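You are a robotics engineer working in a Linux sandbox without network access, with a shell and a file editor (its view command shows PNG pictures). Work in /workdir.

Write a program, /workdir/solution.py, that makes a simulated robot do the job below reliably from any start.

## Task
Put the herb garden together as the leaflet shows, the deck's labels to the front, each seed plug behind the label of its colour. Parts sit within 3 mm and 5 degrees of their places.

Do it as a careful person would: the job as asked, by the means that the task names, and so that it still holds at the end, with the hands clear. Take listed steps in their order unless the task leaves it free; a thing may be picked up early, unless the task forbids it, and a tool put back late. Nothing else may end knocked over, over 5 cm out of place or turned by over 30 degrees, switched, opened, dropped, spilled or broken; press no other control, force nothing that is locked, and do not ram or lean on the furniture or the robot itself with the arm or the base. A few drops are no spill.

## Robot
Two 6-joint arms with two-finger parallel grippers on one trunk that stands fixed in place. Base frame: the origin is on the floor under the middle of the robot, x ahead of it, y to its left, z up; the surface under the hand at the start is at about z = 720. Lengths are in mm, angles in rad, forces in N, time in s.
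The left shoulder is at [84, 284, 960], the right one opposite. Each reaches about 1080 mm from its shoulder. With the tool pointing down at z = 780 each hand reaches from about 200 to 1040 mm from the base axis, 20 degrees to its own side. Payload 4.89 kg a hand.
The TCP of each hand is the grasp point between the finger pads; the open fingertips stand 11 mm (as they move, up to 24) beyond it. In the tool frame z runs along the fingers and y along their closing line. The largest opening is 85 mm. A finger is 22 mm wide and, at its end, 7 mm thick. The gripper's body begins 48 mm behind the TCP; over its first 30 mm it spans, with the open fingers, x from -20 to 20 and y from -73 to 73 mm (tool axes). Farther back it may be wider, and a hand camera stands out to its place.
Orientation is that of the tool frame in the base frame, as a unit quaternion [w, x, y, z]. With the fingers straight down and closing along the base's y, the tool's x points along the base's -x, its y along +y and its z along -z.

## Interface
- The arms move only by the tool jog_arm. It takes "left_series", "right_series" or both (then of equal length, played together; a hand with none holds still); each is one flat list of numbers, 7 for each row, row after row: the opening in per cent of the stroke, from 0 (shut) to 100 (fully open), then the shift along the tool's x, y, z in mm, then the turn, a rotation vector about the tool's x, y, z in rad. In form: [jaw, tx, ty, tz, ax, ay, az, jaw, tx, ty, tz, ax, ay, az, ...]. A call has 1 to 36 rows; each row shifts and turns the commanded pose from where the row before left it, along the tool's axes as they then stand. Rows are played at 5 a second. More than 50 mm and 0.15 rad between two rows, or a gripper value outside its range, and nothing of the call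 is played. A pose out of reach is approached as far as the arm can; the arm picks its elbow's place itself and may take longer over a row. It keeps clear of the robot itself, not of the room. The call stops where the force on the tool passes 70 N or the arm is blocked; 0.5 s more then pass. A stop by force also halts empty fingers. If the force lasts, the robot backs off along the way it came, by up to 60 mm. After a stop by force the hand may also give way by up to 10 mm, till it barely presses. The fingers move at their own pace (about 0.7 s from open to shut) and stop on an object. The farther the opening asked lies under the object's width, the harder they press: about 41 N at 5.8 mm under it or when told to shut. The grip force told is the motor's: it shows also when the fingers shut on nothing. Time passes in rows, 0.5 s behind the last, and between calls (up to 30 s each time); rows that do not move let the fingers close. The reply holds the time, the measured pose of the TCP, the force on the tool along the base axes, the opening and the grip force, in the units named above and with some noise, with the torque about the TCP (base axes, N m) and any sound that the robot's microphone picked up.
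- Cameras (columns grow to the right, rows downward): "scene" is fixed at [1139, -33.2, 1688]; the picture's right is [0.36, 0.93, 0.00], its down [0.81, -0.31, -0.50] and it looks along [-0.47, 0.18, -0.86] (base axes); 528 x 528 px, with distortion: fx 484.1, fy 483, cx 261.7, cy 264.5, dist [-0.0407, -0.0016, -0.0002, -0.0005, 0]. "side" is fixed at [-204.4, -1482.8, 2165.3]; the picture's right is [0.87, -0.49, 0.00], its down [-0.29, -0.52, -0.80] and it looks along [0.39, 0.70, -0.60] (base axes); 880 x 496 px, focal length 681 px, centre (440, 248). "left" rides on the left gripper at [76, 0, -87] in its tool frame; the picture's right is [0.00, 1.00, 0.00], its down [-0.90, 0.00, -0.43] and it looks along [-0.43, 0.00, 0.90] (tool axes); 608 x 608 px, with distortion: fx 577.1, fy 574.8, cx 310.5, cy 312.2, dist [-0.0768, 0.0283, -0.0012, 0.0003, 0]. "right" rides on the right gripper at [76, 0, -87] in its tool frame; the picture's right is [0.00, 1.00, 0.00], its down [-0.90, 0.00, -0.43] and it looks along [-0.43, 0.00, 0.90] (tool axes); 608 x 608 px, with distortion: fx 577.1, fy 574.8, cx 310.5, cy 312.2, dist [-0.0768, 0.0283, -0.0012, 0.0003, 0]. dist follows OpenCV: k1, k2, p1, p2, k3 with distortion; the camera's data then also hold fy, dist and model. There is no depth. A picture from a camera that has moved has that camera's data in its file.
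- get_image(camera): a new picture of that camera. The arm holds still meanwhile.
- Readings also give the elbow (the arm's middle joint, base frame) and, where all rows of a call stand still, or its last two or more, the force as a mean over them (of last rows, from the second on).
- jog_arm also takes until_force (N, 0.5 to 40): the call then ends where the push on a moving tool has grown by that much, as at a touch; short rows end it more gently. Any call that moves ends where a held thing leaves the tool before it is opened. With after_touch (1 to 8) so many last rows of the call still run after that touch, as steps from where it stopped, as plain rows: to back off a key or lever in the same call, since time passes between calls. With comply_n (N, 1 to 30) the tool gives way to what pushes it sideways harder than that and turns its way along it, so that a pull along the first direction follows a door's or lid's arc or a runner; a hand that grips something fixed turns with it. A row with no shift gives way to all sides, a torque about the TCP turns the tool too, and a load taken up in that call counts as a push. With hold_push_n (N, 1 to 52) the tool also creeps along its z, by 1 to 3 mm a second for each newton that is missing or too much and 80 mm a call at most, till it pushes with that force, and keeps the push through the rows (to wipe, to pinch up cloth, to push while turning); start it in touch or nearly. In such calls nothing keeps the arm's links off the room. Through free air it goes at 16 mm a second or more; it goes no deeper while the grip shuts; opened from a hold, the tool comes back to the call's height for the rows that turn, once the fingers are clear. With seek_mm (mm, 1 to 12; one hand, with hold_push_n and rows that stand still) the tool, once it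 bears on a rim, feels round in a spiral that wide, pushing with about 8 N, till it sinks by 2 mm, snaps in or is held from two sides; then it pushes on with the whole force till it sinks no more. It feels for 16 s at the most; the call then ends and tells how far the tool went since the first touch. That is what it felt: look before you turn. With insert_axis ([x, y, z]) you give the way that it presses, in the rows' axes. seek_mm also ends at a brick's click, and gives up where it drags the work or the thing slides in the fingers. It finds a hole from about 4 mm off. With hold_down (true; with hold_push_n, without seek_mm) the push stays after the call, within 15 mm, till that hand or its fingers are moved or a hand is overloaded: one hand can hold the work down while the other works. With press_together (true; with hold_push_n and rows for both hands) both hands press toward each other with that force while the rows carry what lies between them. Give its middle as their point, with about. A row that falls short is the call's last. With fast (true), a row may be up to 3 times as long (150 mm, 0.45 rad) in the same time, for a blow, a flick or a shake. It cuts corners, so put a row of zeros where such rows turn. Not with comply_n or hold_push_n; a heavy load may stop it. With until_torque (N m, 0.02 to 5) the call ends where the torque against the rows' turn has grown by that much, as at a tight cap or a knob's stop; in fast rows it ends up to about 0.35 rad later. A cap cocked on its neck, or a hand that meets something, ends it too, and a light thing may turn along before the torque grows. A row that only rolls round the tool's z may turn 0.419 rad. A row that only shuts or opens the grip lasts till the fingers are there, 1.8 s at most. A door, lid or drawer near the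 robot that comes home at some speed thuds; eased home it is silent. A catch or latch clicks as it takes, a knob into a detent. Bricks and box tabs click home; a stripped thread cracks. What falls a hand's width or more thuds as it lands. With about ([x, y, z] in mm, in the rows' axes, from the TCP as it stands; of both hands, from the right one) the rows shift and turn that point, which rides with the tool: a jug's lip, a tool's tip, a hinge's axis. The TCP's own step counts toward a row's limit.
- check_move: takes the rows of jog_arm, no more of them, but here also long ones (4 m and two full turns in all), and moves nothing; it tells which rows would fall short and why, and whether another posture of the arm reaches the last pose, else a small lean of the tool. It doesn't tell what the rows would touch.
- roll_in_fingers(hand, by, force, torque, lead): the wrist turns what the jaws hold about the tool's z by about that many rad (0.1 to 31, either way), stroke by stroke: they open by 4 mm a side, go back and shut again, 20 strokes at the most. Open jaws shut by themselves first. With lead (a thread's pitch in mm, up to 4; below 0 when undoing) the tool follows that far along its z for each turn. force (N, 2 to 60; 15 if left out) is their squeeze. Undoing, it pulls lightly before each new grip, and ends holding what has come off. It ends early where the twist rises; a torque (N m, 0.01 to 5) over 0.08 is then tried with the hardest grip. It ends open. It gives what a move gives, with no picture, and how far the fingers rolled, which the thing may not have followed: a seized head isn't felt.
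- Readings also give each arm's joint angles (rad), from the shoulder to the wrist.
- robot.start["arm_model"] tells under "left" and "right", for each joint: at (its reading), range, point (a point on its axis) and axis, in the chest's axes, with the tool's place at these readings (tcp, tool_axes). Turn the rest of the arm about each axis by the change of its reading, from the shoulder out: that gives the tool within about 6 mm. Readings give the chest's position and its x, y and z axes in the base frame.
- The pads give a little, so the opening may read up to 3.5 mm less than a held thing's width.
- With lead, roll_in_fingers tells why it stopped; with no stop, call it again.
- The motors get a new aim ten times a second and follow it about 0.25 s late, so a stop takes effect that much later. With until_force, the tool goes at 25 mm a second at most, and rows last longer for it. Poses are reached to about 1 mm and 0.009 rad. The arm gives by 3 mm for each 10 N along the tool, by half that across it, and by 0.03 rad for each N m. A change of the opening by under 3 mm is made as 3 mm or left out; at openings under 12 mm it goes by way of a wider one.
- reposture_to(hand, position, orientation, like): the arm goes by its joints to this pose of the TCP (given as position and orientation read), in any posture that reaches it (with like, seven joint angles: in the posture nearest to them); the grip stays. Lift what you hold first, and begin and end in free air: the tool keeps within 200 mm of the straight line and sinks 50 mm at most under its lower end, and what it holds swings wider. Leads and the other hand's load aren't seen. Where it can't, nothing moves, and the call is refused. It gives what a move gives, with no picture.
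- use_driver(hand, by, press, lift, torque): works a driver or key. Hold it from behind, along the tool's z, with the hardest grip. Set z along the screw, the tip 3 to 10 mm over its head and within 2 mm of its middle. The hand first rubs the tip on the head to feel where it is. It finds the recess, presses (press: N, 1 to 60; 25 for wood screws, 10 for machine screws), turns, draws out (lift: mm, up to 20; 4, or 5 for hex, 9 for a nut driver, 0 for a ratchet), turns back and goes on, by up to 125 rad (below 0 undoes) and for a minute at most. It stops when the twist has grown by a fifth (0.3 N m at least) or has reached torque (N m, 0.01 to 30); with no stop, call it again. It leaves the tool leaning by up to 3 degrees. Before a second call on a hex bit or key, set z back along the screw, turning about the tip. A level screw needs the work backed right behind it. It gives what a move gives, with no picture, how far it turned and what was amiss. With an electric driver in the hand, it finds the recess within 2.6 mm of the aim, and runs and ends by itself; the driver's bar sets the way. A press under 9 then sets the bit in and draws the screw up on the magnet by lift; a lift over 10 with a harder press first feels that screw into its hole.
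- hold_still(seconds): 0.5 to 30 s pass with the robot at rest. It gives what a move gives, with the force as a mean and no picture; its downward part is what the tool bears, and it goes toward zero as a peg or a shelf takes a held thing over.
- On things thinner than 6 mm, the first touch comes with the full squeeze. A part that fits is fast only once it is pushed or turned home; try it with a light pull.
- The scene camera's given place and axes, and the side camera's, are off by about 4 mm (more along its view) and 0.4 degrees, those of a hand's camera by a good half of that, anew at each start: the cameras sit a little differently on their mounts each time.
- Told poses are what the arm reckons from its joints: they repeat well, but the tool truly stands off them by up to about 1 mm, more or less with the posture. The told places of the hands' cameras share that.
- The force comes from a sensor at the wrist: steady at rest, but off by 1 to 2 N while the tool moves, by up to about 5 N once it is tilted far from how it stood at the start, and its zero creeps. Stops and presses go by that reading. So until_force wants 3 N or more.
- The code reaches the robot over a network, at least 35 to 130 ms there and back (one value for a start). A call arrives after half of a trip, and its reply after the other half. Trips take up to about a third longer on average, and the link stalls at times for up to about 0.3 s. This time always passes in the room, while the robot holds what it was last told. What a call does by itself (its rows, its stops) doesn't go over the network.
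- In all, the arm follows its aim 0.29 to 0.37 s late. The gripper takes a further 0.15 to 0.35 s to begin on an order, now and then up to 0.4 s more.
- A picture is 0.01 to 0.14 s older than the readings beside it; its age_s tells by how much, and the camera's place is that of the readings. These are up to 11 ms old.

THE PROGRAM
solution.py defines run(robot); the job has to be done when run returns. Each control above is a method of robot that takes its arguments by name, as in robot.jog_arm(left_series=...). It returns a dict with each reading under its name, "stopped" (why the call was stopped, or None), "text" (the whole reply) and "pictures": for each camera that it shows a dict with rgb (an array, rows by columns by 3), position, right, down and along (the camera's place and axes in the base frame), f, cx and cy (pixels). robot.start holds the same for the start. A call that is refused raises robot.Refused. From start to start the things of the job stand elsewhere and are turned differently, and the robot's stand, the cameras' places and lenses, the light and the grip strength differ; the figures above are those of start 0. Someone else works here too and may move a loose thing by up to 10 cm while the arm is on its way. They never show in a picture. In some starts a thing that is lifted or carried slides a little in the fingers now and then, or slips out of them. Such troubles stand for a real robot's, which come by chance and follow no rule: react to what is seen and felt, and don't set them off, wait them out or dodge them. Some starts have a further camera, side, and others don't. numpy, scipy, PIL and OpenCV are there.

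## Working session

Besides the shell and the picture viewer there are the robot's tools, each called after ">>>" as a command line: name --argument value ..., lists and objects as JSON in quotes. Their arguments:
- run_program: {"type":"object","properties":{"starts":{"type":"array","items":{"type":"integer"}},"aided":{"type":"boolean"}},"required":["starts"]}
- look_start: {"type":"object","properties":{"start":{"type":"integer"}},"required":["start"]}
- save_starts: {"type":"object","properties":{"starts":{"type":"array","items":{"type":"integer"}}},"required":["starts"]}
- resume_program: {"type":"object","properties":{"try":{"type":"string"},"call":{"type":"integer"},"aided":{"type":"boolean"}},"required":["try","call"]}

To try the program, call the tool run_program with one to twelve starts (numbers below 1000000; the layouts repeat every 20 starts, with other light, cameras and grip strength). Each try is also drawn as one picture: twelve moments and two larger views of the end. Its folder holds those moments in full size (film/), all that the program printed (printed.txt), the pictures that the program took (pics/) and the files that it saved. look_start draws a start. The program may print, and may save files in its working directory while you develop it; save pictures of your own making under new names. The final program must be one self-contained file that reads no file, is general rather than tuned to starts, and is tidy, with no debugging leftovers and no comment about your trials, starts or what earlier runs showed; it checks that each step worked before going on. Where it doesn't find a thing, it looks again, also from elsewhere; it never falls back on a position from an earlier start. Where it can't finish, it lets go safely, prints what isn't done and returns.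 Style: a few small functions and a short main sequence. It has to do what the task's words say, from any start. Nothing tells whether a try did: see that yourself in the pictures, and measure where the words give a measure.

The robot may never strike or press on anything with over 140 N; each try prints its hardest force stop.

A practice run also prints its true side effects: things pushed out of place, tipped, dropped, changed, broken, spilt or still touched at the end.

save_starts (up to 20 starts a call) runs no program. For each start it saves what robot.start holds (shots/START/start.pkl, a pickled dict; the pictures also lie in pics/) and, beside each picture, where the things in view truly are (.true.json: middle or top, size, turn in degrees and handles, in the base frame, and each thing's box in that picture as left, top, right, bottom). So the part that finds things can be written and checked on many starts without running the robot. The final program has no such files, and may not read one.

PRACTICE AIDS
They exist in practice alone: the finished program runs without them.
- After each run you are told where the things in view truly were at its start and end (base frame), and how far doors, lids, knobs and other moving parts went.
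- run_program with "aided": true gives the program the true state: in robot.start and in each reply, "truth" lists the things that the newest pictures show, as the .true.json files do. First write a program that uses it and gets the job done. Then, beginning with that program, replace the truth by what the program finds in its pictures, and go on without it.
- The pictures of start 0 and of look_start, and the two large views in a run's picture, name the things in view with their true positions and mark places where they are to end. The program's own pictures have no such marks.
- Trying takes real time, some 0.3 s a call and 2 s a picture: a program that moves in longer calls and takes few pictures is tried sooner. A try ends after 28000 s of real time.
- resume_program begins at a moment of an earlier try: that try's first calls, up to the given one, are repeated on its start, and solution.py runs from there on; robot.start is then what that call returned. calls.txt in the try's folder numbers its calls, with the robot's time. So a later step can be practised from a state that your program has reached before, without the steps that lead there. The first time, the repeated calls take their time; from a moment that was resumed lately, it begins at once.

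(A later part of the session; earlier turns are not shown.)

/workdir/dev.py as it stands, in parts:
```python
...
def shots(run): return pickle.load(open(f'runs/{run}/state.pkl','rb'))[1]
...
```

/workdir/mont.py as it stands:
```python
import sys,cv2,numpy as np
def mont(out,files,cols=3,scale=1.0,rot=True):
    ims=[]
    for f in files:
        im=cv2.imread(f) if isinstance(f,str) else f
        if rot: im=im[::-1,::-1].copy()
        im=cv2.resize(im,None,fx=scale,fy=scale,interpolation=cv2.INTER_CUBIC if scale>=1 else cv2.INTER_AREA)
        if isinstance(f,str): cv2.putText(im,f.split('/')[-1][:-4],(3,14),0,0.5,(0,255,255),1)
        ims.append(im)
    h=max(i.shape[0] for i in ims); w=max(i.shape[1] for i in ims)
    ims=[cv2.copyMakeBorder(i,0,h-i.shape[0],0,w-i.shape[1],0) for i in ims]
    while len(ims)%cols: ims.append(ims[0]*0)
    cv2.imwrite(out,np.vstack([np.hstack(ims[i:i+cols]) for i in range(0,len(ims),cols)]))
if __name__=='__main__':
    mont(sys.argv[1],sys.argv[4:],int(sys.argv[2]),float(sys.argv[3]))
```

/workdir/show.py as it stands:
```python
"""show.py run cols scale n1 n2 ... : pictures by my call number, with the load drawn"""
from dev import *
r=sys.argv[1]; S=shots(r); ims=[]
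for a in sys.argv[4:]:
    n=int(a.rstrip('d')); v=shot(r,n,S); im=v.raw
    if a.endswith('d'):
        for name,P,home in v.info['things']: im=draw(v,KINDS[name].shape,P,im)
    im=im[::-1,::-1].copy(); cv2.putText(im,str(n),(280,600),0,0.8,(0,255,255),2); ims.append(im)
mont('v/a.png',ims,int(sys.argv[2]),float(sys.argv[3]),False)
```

```bash
cd /workdir; grep -v sink runs/013*/log.txt; python3 show.py 013_start0 5 0.62 $(python3 -c "
from dev import *
print(*list(shots('013_start0'))[1:])")
```

```text
[132 240s] touch [-0.32 -0.5 -0.82 -0. 0. -0.1 ]
[133 241s] [-2.9 1.3 12.5]
[134 244s] drag [33.78 -0.36 -0.42 -0. -0.23 -0.1 ] [3. 1.8 8.1]
[137 248s] detect lamp [1. 0.58 0.57]
[137 248s] lamp moved [ 0.1 33.9 0. 0. 0. 0.13]
[137 248s] plan lamp 10.58 -89.97 0
[139 253s] close lamp [-0.59 0.63 0. 0. 0. -0.01] 1.0 199
[139 253s] plan lamp 10.58 -89.98 0
[144 263s] lifted (50.0, array([0.8, 0.7, 0.5])) 50.0 [ 1.1 1.2 -2.6] [-0.17 0.16 -0.02] [ 0.46 -0.12 24.5 -179.84 -0.22 0. ]
[145 263s] inhand [-0.97 -0.29 1.48 0. -0.61 -0. ] 1.0 122
[148 268s] inhand [ 0.12 -0.36 0.75 0. -1.33 0. ] 0.78 122
[148 268s] [ 599.57 166.77 1142.3 ]
[149 274s] None
[152 279s] None
[161 299s] SNAP lamp down
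[161 299s] plan post 11.92 0 0
[163 303s] plan post 11.92 0 0
[168 312s] lifted (15.9, array([1.2, 0.8, 0.6])) 15.9 [ 0.4 0.7 -0.8] [-0.11 0.05 0.02] [ 0.18 -0.86 163.8 -119.8 -133.92 -0.28]
[169 312s] inhand [-0.21 0.47 0.02 -0. -0.06 -0. ] 0.41 161
[171 317s] tank [-0.22 -1.12 0. 0. 0. 0. ] 0.06 35
[174 320s] SNAP post over
[175 323s] enter False [-1.07 -0.69 -6.2 -0.03 0.23 0.23] [ 0.9 0.5 -0.8] [-0.21 0.03 0.01]
[177 326s] insert True [ -0.7 -0.77 -31.4 -0.11 -0.01 -0.23] [ 1.2 0.1 -0.6] [-0.24 0.15 0.02]
[178 328s] push None [ -0.66 -1.12 -31.5 -0.34 -0.04 -0.35] [0.3 0.2 9.2] [-0.16 0.14 0.01]
[179 330s] push None [ -0.63 -3.22 -31.59 -0.68 -0.08 -0.35] [ 0. 0.3 24.4] [-0.08 0.01 0.01]
[182 335s] SNAP post
[182 335s] plan post 11.92 0 0
[184 339s] plan post 11.92 0 0
[189 348s] lifted (15.9, array([ 1.9, 0.9, -0.8])) 15.9 [ 1.1 0.9 -0.9] [-0.12 0.15 -0.03] [ -0.3 -1.53 164.09 -119.99 -133.87 -0.66]
[190 348s] inhand [-2.36 0.31 -2.04 -0. 1.04 0. ] 0.35 156
[192 351s] tank [ 0. -0. 0. 0. 0. 0.] 0.0 35
[195 355s] SNAP post over
[196 357s] enter True [ 0.24 -0.3 -1.7 -0.01 0.11 0.12] [0.6 0.7 0.1] [-0.1 0.03 0.02]
[197 369s] seek stopped in row 3 (left hand): it sank and bears again, or is held from two sides; the commanded pose is now the measured one [ -1.69 -3.08 -31.9 -0.2 -0.25 0.11] [1.1 0.9 1. ] [-0.17 0.23 0. ]
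[199 371s] insert True [ -1.63 -3.61 -31.9 -0.32 -0.27 0.11] [ 1.5 1.1 -0.2] [-0.19 0.14 0. ]
[200 373s] push None [ -1.44 -3.53 -31.9 -0.09 -0.24 0.11] [0.5 1.3 6. ] [-0.18 0.3 -0.01]
[201 375s] push None [ -0.86 -6.02 -32.19 -0.66 -0.3 0.11] [ 0.3 1. 24.9] [-0.23 0.18 0. ]
[204 380s] SNAP post
```

View /workdir/v/a.png

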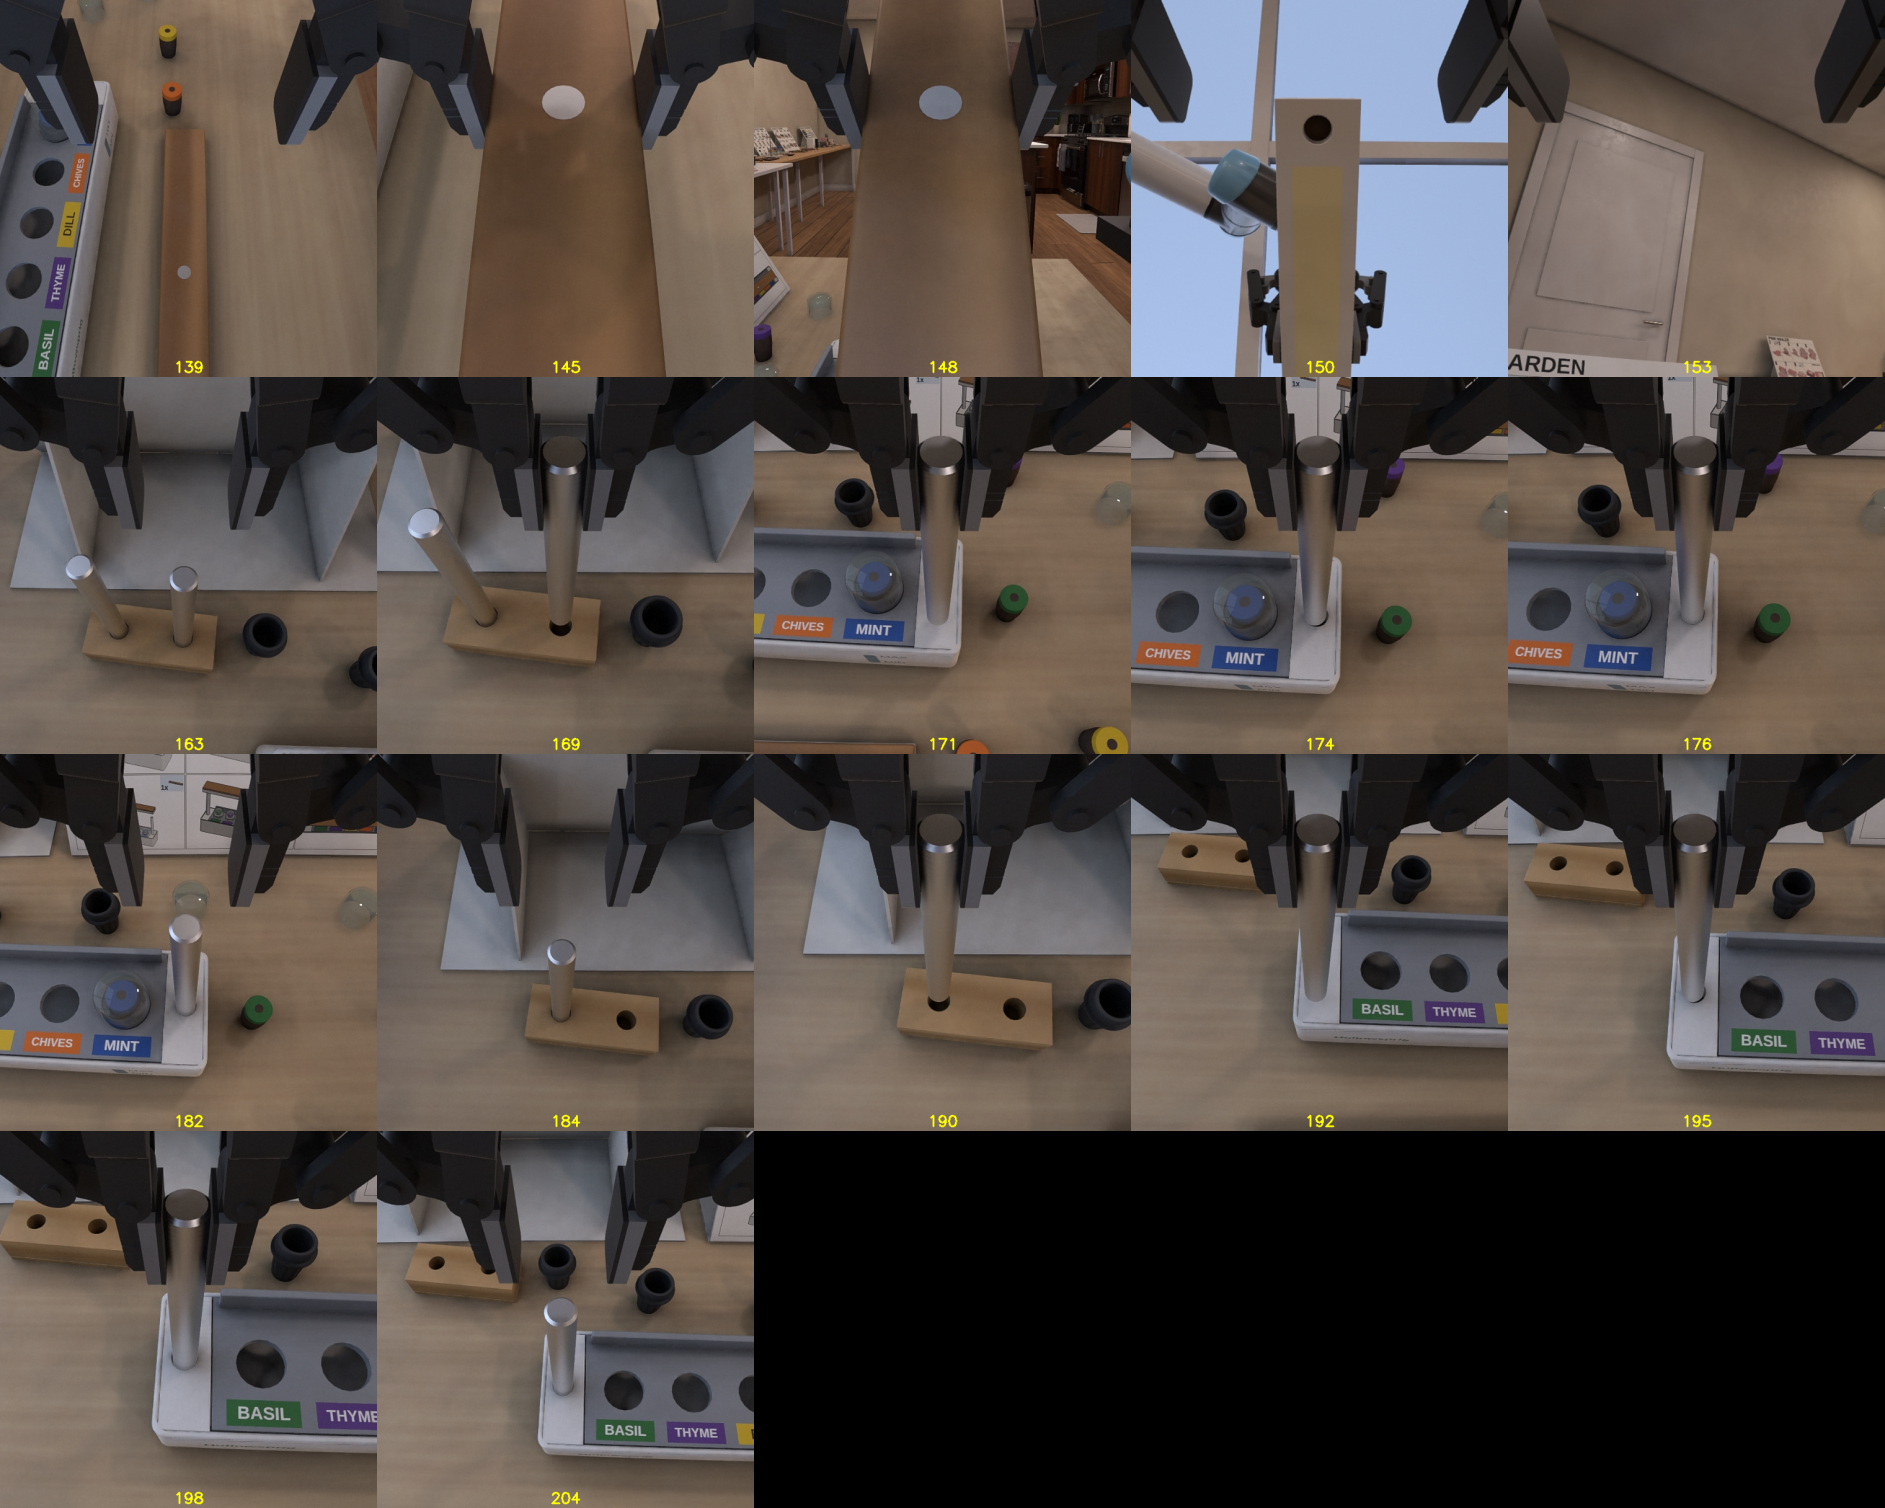

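```bash
cd /workdir && ls && wc -l src/*.py && cat src/a_geometry.py src/b_parts.py
```

```text
build.py
cal.pkl
cam0.py
det.pkl
dev.py
devhooks.py
ed.py
lib0.py
mont.py
pics
runs
shots
show.py
solution.py
src
stand.pkl
start0
t1.py
t2.py
t3.py
t4.py
t5.py
t6.py
t7.py
t8.py
t9.py
v
x1.py
x2.py
x3.py
xlib.py
   62 src/a_geometry.py
   71 src/b_parts.py
  237 src/c_vision.py
   94 src/d_hand.py
  135 src/e_bench.py
   42 src/f_work.py
  641 total
"""Put the herb garden together: deck, pots, plugs, domes, posts, lamp.

Lengths are in mm, angles in degrees, and a pose is a 4 x 4 matrix in the base frame.
"""
from collections import namedtuple
from itertools import product

import cv2
import numpy as np
from scipy import fft
from scipy.spatial.transform import Rotation

TABLE = 720.0


# ---------------------------------------------------------------- geometry

def shift(x=0.0, y=0.0, z=0.0):
    pose = np.eye(4)
    pose[:3, 3] = x, y, z
    return pose


def turn(x=0.0, y=0.0, z=0.0):
    """The pose that turns by this rotation vector."""
    pose = np.eye(4)
    pose[:3, :3] = cv2.Rodrigues(np.radians([x, y, z]))[0]
    return pose


def nudge(step):
    """The pose of three shifts and three turns."""
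    return shift(*step[:3]) @ turn(*step[3:])


def apply(pose, points):
    return np.asarray(points) @ pose[:3, :3].T + pose[:3, 3]


def place_of(pose):
    return pose[:3, 3].copy()


def yaw_of(pose):
    return np.degrees(np.arctan2(pose[1, 0], pose[0, 0]))


def wrap(angle, period=360):
    return (angle + period / 2) % period - period / 2


def box(xs, ys, zs):
    return np.array(list(product(xs, ys, zs)), float)


def rings(*profile, x=0.0, y=0.0):
    """Points on circles, each given as (radius, height), round an upright axis."""
    angles = np.linspace(0, 2 * np.pi, 48, endpoint=False)
    return np.array([(x + r * np.cos(a), y + r * np.sin(a), z) for r, z in profile for a in angles])


inverse, norm = np.linalg.inv, np.linalg.norm


# ---------------------------------------------------------------- the parts

# Colours are (log red/green, log green/blue): WOOD is the table's, HUES count from it.
WOOD = (0.13, 0.15)
HUES = {"green": (-0.66, 0.27), "purple": (0.19, -0.82), "yellow": (0.03, 0.87),
        "orange": (0.45, 0.45), "blue": (-0.5, -0.72)}
# Other looks, as weights of those two numbers and of the brightness.
LOOKS = {"dark": (0, 0, -1.7), "light": (0, 0, 2.5), "grey": (-3, -3, 0), "warm": (3, 3, 0), "clear": (-11, 0, 0)}

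# A shape is a list of convex pieces, each with its look and the pieces that it lies behind.
Piece = namedtuple("Piece", "look points behind", defaults=[()])

ROW = dict(zip(HUES, (-112, -56, 0, 56, 112)))
SOCKETS = (-162, 162)



class Kind:
    """A sort of part. Its origin is the middle of its underside.

    It looks the same again after a turn by period (0 if it is round), and is sought by its first marks pieces.
    The fingertips take it at the point grip, where it is so wide.
    """

    def __init__(self, name, shape, period=0, marks=None, grip=(0, 0, 0), width=0):
        self.name, self.shape, self.period, self.marks, self.grip, self.width = name, shape, period, marks, grip, width
        self.points = np.vstack([piece.points for piece in shape])
        self.size = norm(self.points[:, :2], axis=1).max()
        self.height = self.points[:, 2].max()


HOLES = [Piece("dark", rings((8.2, 70), x=x)) for x in SOCKETS]
LABELS = [Piece(hue, box((x - 23, x + 23), (-42.5, -26.8), (4.5,))) for hue, x in ROW.items()]
TANK = Kind("tank", [*HOLES, Piece("grey", np.vstack([rings((7, 0), (10, 4), (10, 68.5), (9, 70), x=x, y=y)
                                                      for x in (-170, 170) for y in (-40, 40)]))], period=180)
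DECK = Kind("deck", [*LABELS, Piece("grey", box((-144, 144), (-45.5, 45.5), (0, 4)), [6]),
                     Piece("grey", box((-139, 139), (37, 43), (4, 26)), [5]),
                     *(Piece("warm", rings((16, 4), x=x, y=-2), [6]) for x in ROW.values())],
            period=360, marks=5, grip=(0, 40, 12), width=6)
LAMP = Kind("lamp", [Piece("grey", rings((7.1, 20.3))), Piece("warm", box((-180, 180), (-25, 25), (17, 20))),
                     Piece(None, box((-180, 180), (-25, 25), (0, 17)))], period=180, grip=(0, 0, 3), width=50)
STAND = Kind("stand", [Piece("warm", box((-60, 60), (-25, 25), (0, 32)))], period=180)
POT = Kind("pot", [Piece("dark", rings((17.5, 39), (17.5, 49), (16.5, 50)), [1, 2]),
                   Piece("dark", rings((20.3, 36.5), (20.3, 39)), [0, 2]),
                   Piece("dark", rings((12.3, 0), (16, 30), (16, 36.5)), [0, 1])], grip=(0, 0, 41), width=35)
PLUGS = {hue: Kind(hue + " plug", [Piece(hue, rings((12.4, 35.4), (12.4, 43.6))),
                                   Piece("dark", rings((10.3, 0), (12.4, 20), (12.4, 35)), [0])],
                   marks=1, grip=(0, 0, 35), width=25) for hue in HUES}
DOME = Kind("dome", [Piece("clear", rings((19, 0), (19.9, 25), (18.9, 30), (17.3, 33)))], grip=(0, 0, 14), width=42)
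POST = Kind("post", [Piece("grey", rings((6.5, 0), (8, 1.5), (8, 168.5), (6.5, 170)))], grip=(0, 0, 140), width=16)


def tip(width):
    """How far the fingertips stand beyond the TCP at this opening."""
    return np.sqrt(57.15 ** 2 - (width / 2 - 6) ** 2) - 32.7


def finger_boxes(width, margin=0.0):
    """Pad, finger and knuckle of both sides, in the tool frame."""
    half, end = width / 2, tip(width)
    return [box((-x - margin, x + margin), (side * (half + inner - margin), side * (half + outer + margin)),
                (end - low + margin, end - high))
            for side in (-1, 1)
            for x, inner, outer, low, high in ((11, 0, 7, 0, 38), (11, 5, 14.5, 6, 45), (15, 5, 34, 42, 60))]


# Palm, body, camera and wrist, in the tool frame.
HAND_BOXES = [box((-20, 20), (-68, 68), (-80, -40)), box((-55, 40), (-40, 40), (-190, -78)),
              box((40, 100), (-22, 22), (-135, -85)), box((-60, 60), (-60, 60), (-300, -150))]
```

```bash
cd /workdir && cat src/c_vision.py
```

```text
# ---------------------------------------------------------------- pictures

def hull_of(pixels):
    """Indices of the corners of the convex hull, clockwise as the picture is seen."""
    return cv2.convexHull(np.float32(pixels), returnPoints=False).ravel()


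def sample(image, pixels):
    pixels = np.float32(pixels)
    return cv2.remap(image, np.atleast_2d(pixels[..., 0]), np.atleast_2d(pixels[..., 1]),
                     cv2.INTER_LINEAR).reshape(pixels.shape[:-1])


class View:
    """A picture of a hand camera, with the pose of that camera."""

    def __init__(self, picture):
        self.lens = [picture[key] for key in ("f", "cx", "cy")] + [picture.get("fy", picture["f"])]
        self.distortion = picture.get("dist", np.zeros(5))
        axes = np.array([picture[key] for key in ("right", "down", "along")]).T
        self.told = shift(*picture["position"])
        self.told[:3, :3] = Rotation.from_matrix(axes).as_matrix()
        self.pose = self.told
        self.rgb = cv2.GaussianBlur(np.float32(picture["rgb"]), (0, 0), 0.8)
        self.clear = np.ones(self.rgb.shape[:2], np.float32)
        self.channels = {}

    def flat(self, points):
        """Where points lie in the plane one unit before the lens."""
        local = apply(inverse(self.pose), points)
        return local[..., :2] / np.maximum(local[..., 2:], 5)

    def project(self, points):
        x, y = np.moveaxis(self.flat(points), -1, 0)
        fx, cx, cy, fy = self.lens
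        k1, k2, p1, p2, k3 = self.distortion
        r = np.minimum(x * x + y * y, 1)
        gain = 1 + r * (k1 + r * (k2 + r * k3)) + np.clip(2 * p1 * y + 2 * p2 * x, -0.1, 0.1)
        return np.stack([(x * gain + p2 * r) * fx + cx - 0.5, (y * gain + p1 * r) * fy + cy - 0.5], -1)

    def channel(self, name):
        """How far each pixel has this look: about 1 higher on the thing than on the table."""
        if name not in self.channels:
            red, green, blue = np.moveaxis(np.log(self.rgb + 8), -1, 0)
            a, b = red - green - WOOD[0], green - blue - WOOD[1]
            if name in HUES:
                hue = (a + 1j * b) / complex(*HUES[name])
                image = np.clip(hue.real, 0, 1.2) * np.clip(2.5 - 6 * abs(np.angle(hue)), 0, 1)
            else:
                ka, kb, klight = LOOKS[name]
                image = ka * a + kb * b + klight * np.log(self.rgb.mean(-1) / self.rgb.mean() + 0.4)
            self.channels[name] = np.float32(image)
        return self.channels[name]

    def outline(self, points, gap=3):
        """Points along the outline of a convex piece, and the outward normals in the picture."""
        corners = points[hull_of(self.flat(points) * 1000)]
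        corners = np.vstack([corners, corners[:1]])
        way = np.r_[0, np.cumsum(norm(np.diff(corners, axis=0), axis=1))]
        pixel = norm(corners - place_of(self.pose), axis=1).min() / self.lens[0]
        count = int(np.clip(way[-1] / pixel / gap, 16, 240))
        at = (np.arange(count) + 0.5) * way[-1] / count
        here, behind, ahead = (np.stack([np.interp(at + d, way, c) for c in corners.T], 1) for d in (0, -0.2, 0.2))
        normals = (self.project(ahead) - self.project(behind)) @ [[0, -1], [1, 0]]
        return here, normals / (norm(normals, axis=1, keepdims=True) + 1e-9)

    def silhouette(self, pieces, grow=0):
        """The pixels that these convex pieces cover."""
        mask = np.zeros(self.clear.shape, np.uint8)
        for points in pieces:
            polygon = np.int32(np.clip(self.project(self.outline(points, 8)[0]), -9000, 9000).round())
            cv2.fillPoly(mask, [polygon], 1)
        disc = cv2.getStructuringElement(cv2.MORPH_ELLIPSE, (2 * abs(grow) + 1,) * 2)
        return np.float32(cv2.dilate(mask, disc) if grow > 0 else cv2.erode(mask, disc))

    def hide(self, pieces, grow=5):
        self.clear = self.clear * (1 - self.silhouette(pieces, grow))


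Edges = namedtuple("Edges", "points pixels normals strength piece")


def find_edges(view, shape, pose, reach):
    """Follow the outlines of a shape and take the best edge within reach of each point."""
    placed = [apply(pose, piece.points) for piece in shape]
    offsets = np.arange(-reach - 3, reach + 4)
    found = []
    for index, piece in enumerate(shape):
        if piece.look is None:
            continue
        points, normals = view.outline(placed[index])
        pixels = view.project(points)
        lines = pixels[:, None] + offsets[:, None] * normals[:, None]
        clear = sample(view.clear, lines) > 0.99
        keep = clear[:, reach:reach + 7].all(1)
        for other in piece.behind if keep.any() else ():
            probes = lines[:, [reach + 5] if shape[other].look == piece.look else [reach, reach + 5]]
            keep &= sample(view.silhouette([placed[other]]), probes).max(1) < 0.5
        along = normals[:, None] @ [[0, 1], [-1, 0]]
        profile = sum(sample(view.channel(piece.look), lines + d * along) for d in (-1, 0, 1)) / 3
        step = (profile[:, :-4] + profile[:, 1:-3] - profile[:, 3:-1] - profile[:, 4:]) / 1.5
        before, here, after = step[:, :-2], step[:, 1:-1], step[:, 2:]
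        peaks = (here >= before) & (here > after) & clear[:, :-6] & clear[:, 6:]
        merit = peaks * np.clip(here, 0, 0.6) * (1 - 0.5 * abs(offsets[3:-3]) / reach)
        best = np.arange(len(points)), merit.argmax(1)
        bend = np.maximum(2 * here[best] - before[best] - after[best], 1e-6)
        offset = offsets[3:-3][best[1]] + np.clip((after[best] - before[best]) / bend / 2, -0.5, 0.5)
        columns = (apply(inverse(pose), points), pixels + offset[:, None] * normals, normals,
                   np.clip((here * peaks)[best] / 0.15 - 1, 0, 1), np.full(len(points), index))
        found.append([column[keep] for column in columns])
    return Edges(*map(np.concatenate, zip(*found)))


def misfit(view, edges, pose):
    """By how many pixels the outline of a shape at this pose misses each edge."""
    return ((view.project(apply(pose, edges.points)) - edges.pixels) * edges.normals).sum(1)


def solve(errors, weights, spread, scale, start):
    """Robust least squares over the unknowns whose spread is not zero."""
    spread, unknown = np.array(spread, float), np.array(start, float)
    free = np.flatnonzero(spread)
    for _ in range(4):
        error = errors(unknown)
        slope = np.array([errors(unknown + 0.01 * unit) - error for unit in np.eye(len(spread))[free]]) / 0.01
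        weighted = slope * weights / (1 + (error / scale) ** 2) ** 2 / 4
        prior = spread[free] ** -2.0
        unknown[free] -= np.linalg.solve(weighted @ slope.T + np.diag(prior), weighted @ error + prior * unknown[free])
    return unknown


Fit = namedtuple("Fit", "pose score count")
ON_TABLE = (30, 30, 0, 0, 0, 20)


def fit(views, shape, pose, spread=ON_TABLE, reach=12, frame=None):
    """Move a shape until its outlines lie on the pictures' edges.

    spread tells how far it may shift along and turn about the axes of frame.
    The score is the share of the visible outline that an edge bears out.
    """
    frame = shift(*place_of(pose)) if frame is None else frame
    local = inverse(frame) @ pose
    step = np.zeros(6)

    def errors(step):
        moved = frame @ nudge(step) @ local
        return np.concatenate([misfit(view, edge, moved) for view, edge in zip(views, edges)])

    for span in (reach, reach, max(reach // 2, 3), 3):
        edges = [find_edges(view, shape, frame @ nudge(step) @ local, span) for view in views]
        strength = np.concatenate([edge.strength for edge in edges] + [[]])
        if strength.sum() < 8:
            return Fit(pose, 0.0, len(strength))
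        step = solve(errors, strength, spread, 0.6 * span, step)
    piece = np.concatenate([edge.piece for edge in edges])
    score = np.average(strength * (abs(errors(step)) < 2), weights=1 / (np.bincount(piece)[piece] + 20))
    return Fit(frame @ nudge(step) @ local, score, len(strength))


def slopes(views, look, grid):
    """The edges of a look on a level grid, as complex numbers of size 1 at most, and where it is seen."""
    total, weight = np.zeros(grid.shape[:2], complex), np.zeros(grid.shape[:2])
    for view in views:
        pixels = view.project(grid)
        seen = cv2.erode(np.uint8(sample(view.clear, pixels) > 0.99), np.ones((5, 5)))
        image = cv2.blur(sample(cv2.blur(view.channel(look), (3, 3)), pixels), (3, 3))
        slope = (cv2.Sobel(image, -1, 0, 1) + 1j * cv2.Sobel(image, -1, 1, 0)) / 2
        total += seen * slope / np.maximum(abs(slope), 0.45)
        weight += seen
    return np.complex64(total / np.maximum(weight, 1)), np.float32(weight > 0)


def level_grid(area, cell, height):
    (x0, x1), (y0, y1) = area
    x, y = np.meshgrid(np.arange(x0, x1, cell), np.arange(y0, y1, cell), indexing="ij")
    return np.stack([x, y, np.full(x.shape, height)], -1)


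def footprint(points, gap):
    """Points round a convex piece as seen from above, as complex numbers."""
    corners = points[hull_of(points[:, :2]), :2] @ [1, 1j]
    corners = np.r_[corners, corners[0]]
    way = np.r_[0, np.cumsum(abs(np.diff(corners)))]
    return np.interp(np.linspace(0, way[-1], int(way[-1] / gap) + 4, endpoint=False), way, corners)


def guesses(views, shape, rest, yaws, area, count):
    """Likely poses of a shape in an area, found by sliding its outline from above over the pictures."""
    pieces = [(piece.look, apply(rest, piece.points)) for piece in shape if piece.look]
    cell = max(2.5, *(norm(points[:, :2], axis=1).max() / 40 for _, points in pieces))
    grid = level_grid(area, cell, 0)
    size = [fft.next_fast_len(length + 42) for length in grid.shape[:2]]
    layers = []
    for look, points in pieces:
        maps = slopes(views, look, grid + (0, 0, (points[:, 2].max() + points[:, 2].mean()) / 2))
        layers.append((footprint(points, cell / 2), *(fft.fft2(layer, size) for layer in maps)))
    best, best_yaw = -1.0, 0.0
    for yaw in yaws:
        sums, length = 0, 0
        for ring, slope, seen in layers:
            ring = ring * np.exp(1j * np.radians(yaw)) / cell
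            inward = np.zeros(size, np.complex64)
            np.add.at(inward, tuple(np.int32(np.round([ring.real, ring.imag]))), 1j * (np.roll(ring, -1) - np.roll(ring, 1)))
            along = fft.fft2(abs(inward)).conj()
            sums = sums + np.array([slope * fft.fft2(inward).conj(), slope * along, seen * along])
            length += abs(inward).sum()
        match, one_sided, shown = fft.ifft2(sums)[:, :grid.shape[0], :grid.shape[1]]
        merit = (match.real - 0.7 * abs(one_sided)) / (shown.real + 0.6 * length)
        best, best_yaw = np.maximum(best, merit), np.where(merit > best, yaw, best_yaw)
    peaks = np.argwhere((best == cv2.dilate(best, np.ones((11, 11)))) & (best > 0.06))
    return [shift(*grid[i, j]) @ turn(z=best_yaw[i, j]) @ rest
            for i, j in sorted(peaks, key=lambda peak: -best[tuple(peak)])[:count]]


def detect(views, kind, area, count=1, rest=shift(z=TABLE)):
    """The poses of up to so many things of a kind that rest in an area, best first."""
    period = kind.period if rest[2, 2] > 0.9 else 360
    yaws = np.arange(0, period or 1, min(800 / kind.size, 20))
    fits = [fit(views, kind.shape, guess, (30, 30, 0, 0, 0, 20 * bool(period)))
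            for guess in guesses(views, kind.shape[:kind.marks], rest, yaws, area, 2 * count + 3)]
    log("detect", kind.name, np.array(sorted(f.score for f in fits))[::-1][:count + 2])
    poses = []
    for pose, score, points in sorted(fits, key=lambda found: -found.score):
        if score > 0.5 and points > 15 + 1.1 * kind.size and all(norm(place_of(pose - other)) > 20 for other in poses):
            poses.append(pose)
    return poses[:count]


def border(views, area, height, axis):
    """Where the wood of the table first gives way to something grey, going along an axis."""
    slope, seen = slopes(views, "grey", level_grid(area, 3, height))
    share = (slope.real, slope.imag)[axis].sum(1 - axis) / (seen.sum(1 - axis) + 20)
    steps = np.flatnonzero((share[:-1] > 0.25) & (share[:-1] > share[1:]))
    return area[axis][0] + 3 * steps[0] if len(steps) else area[axis][1]
```

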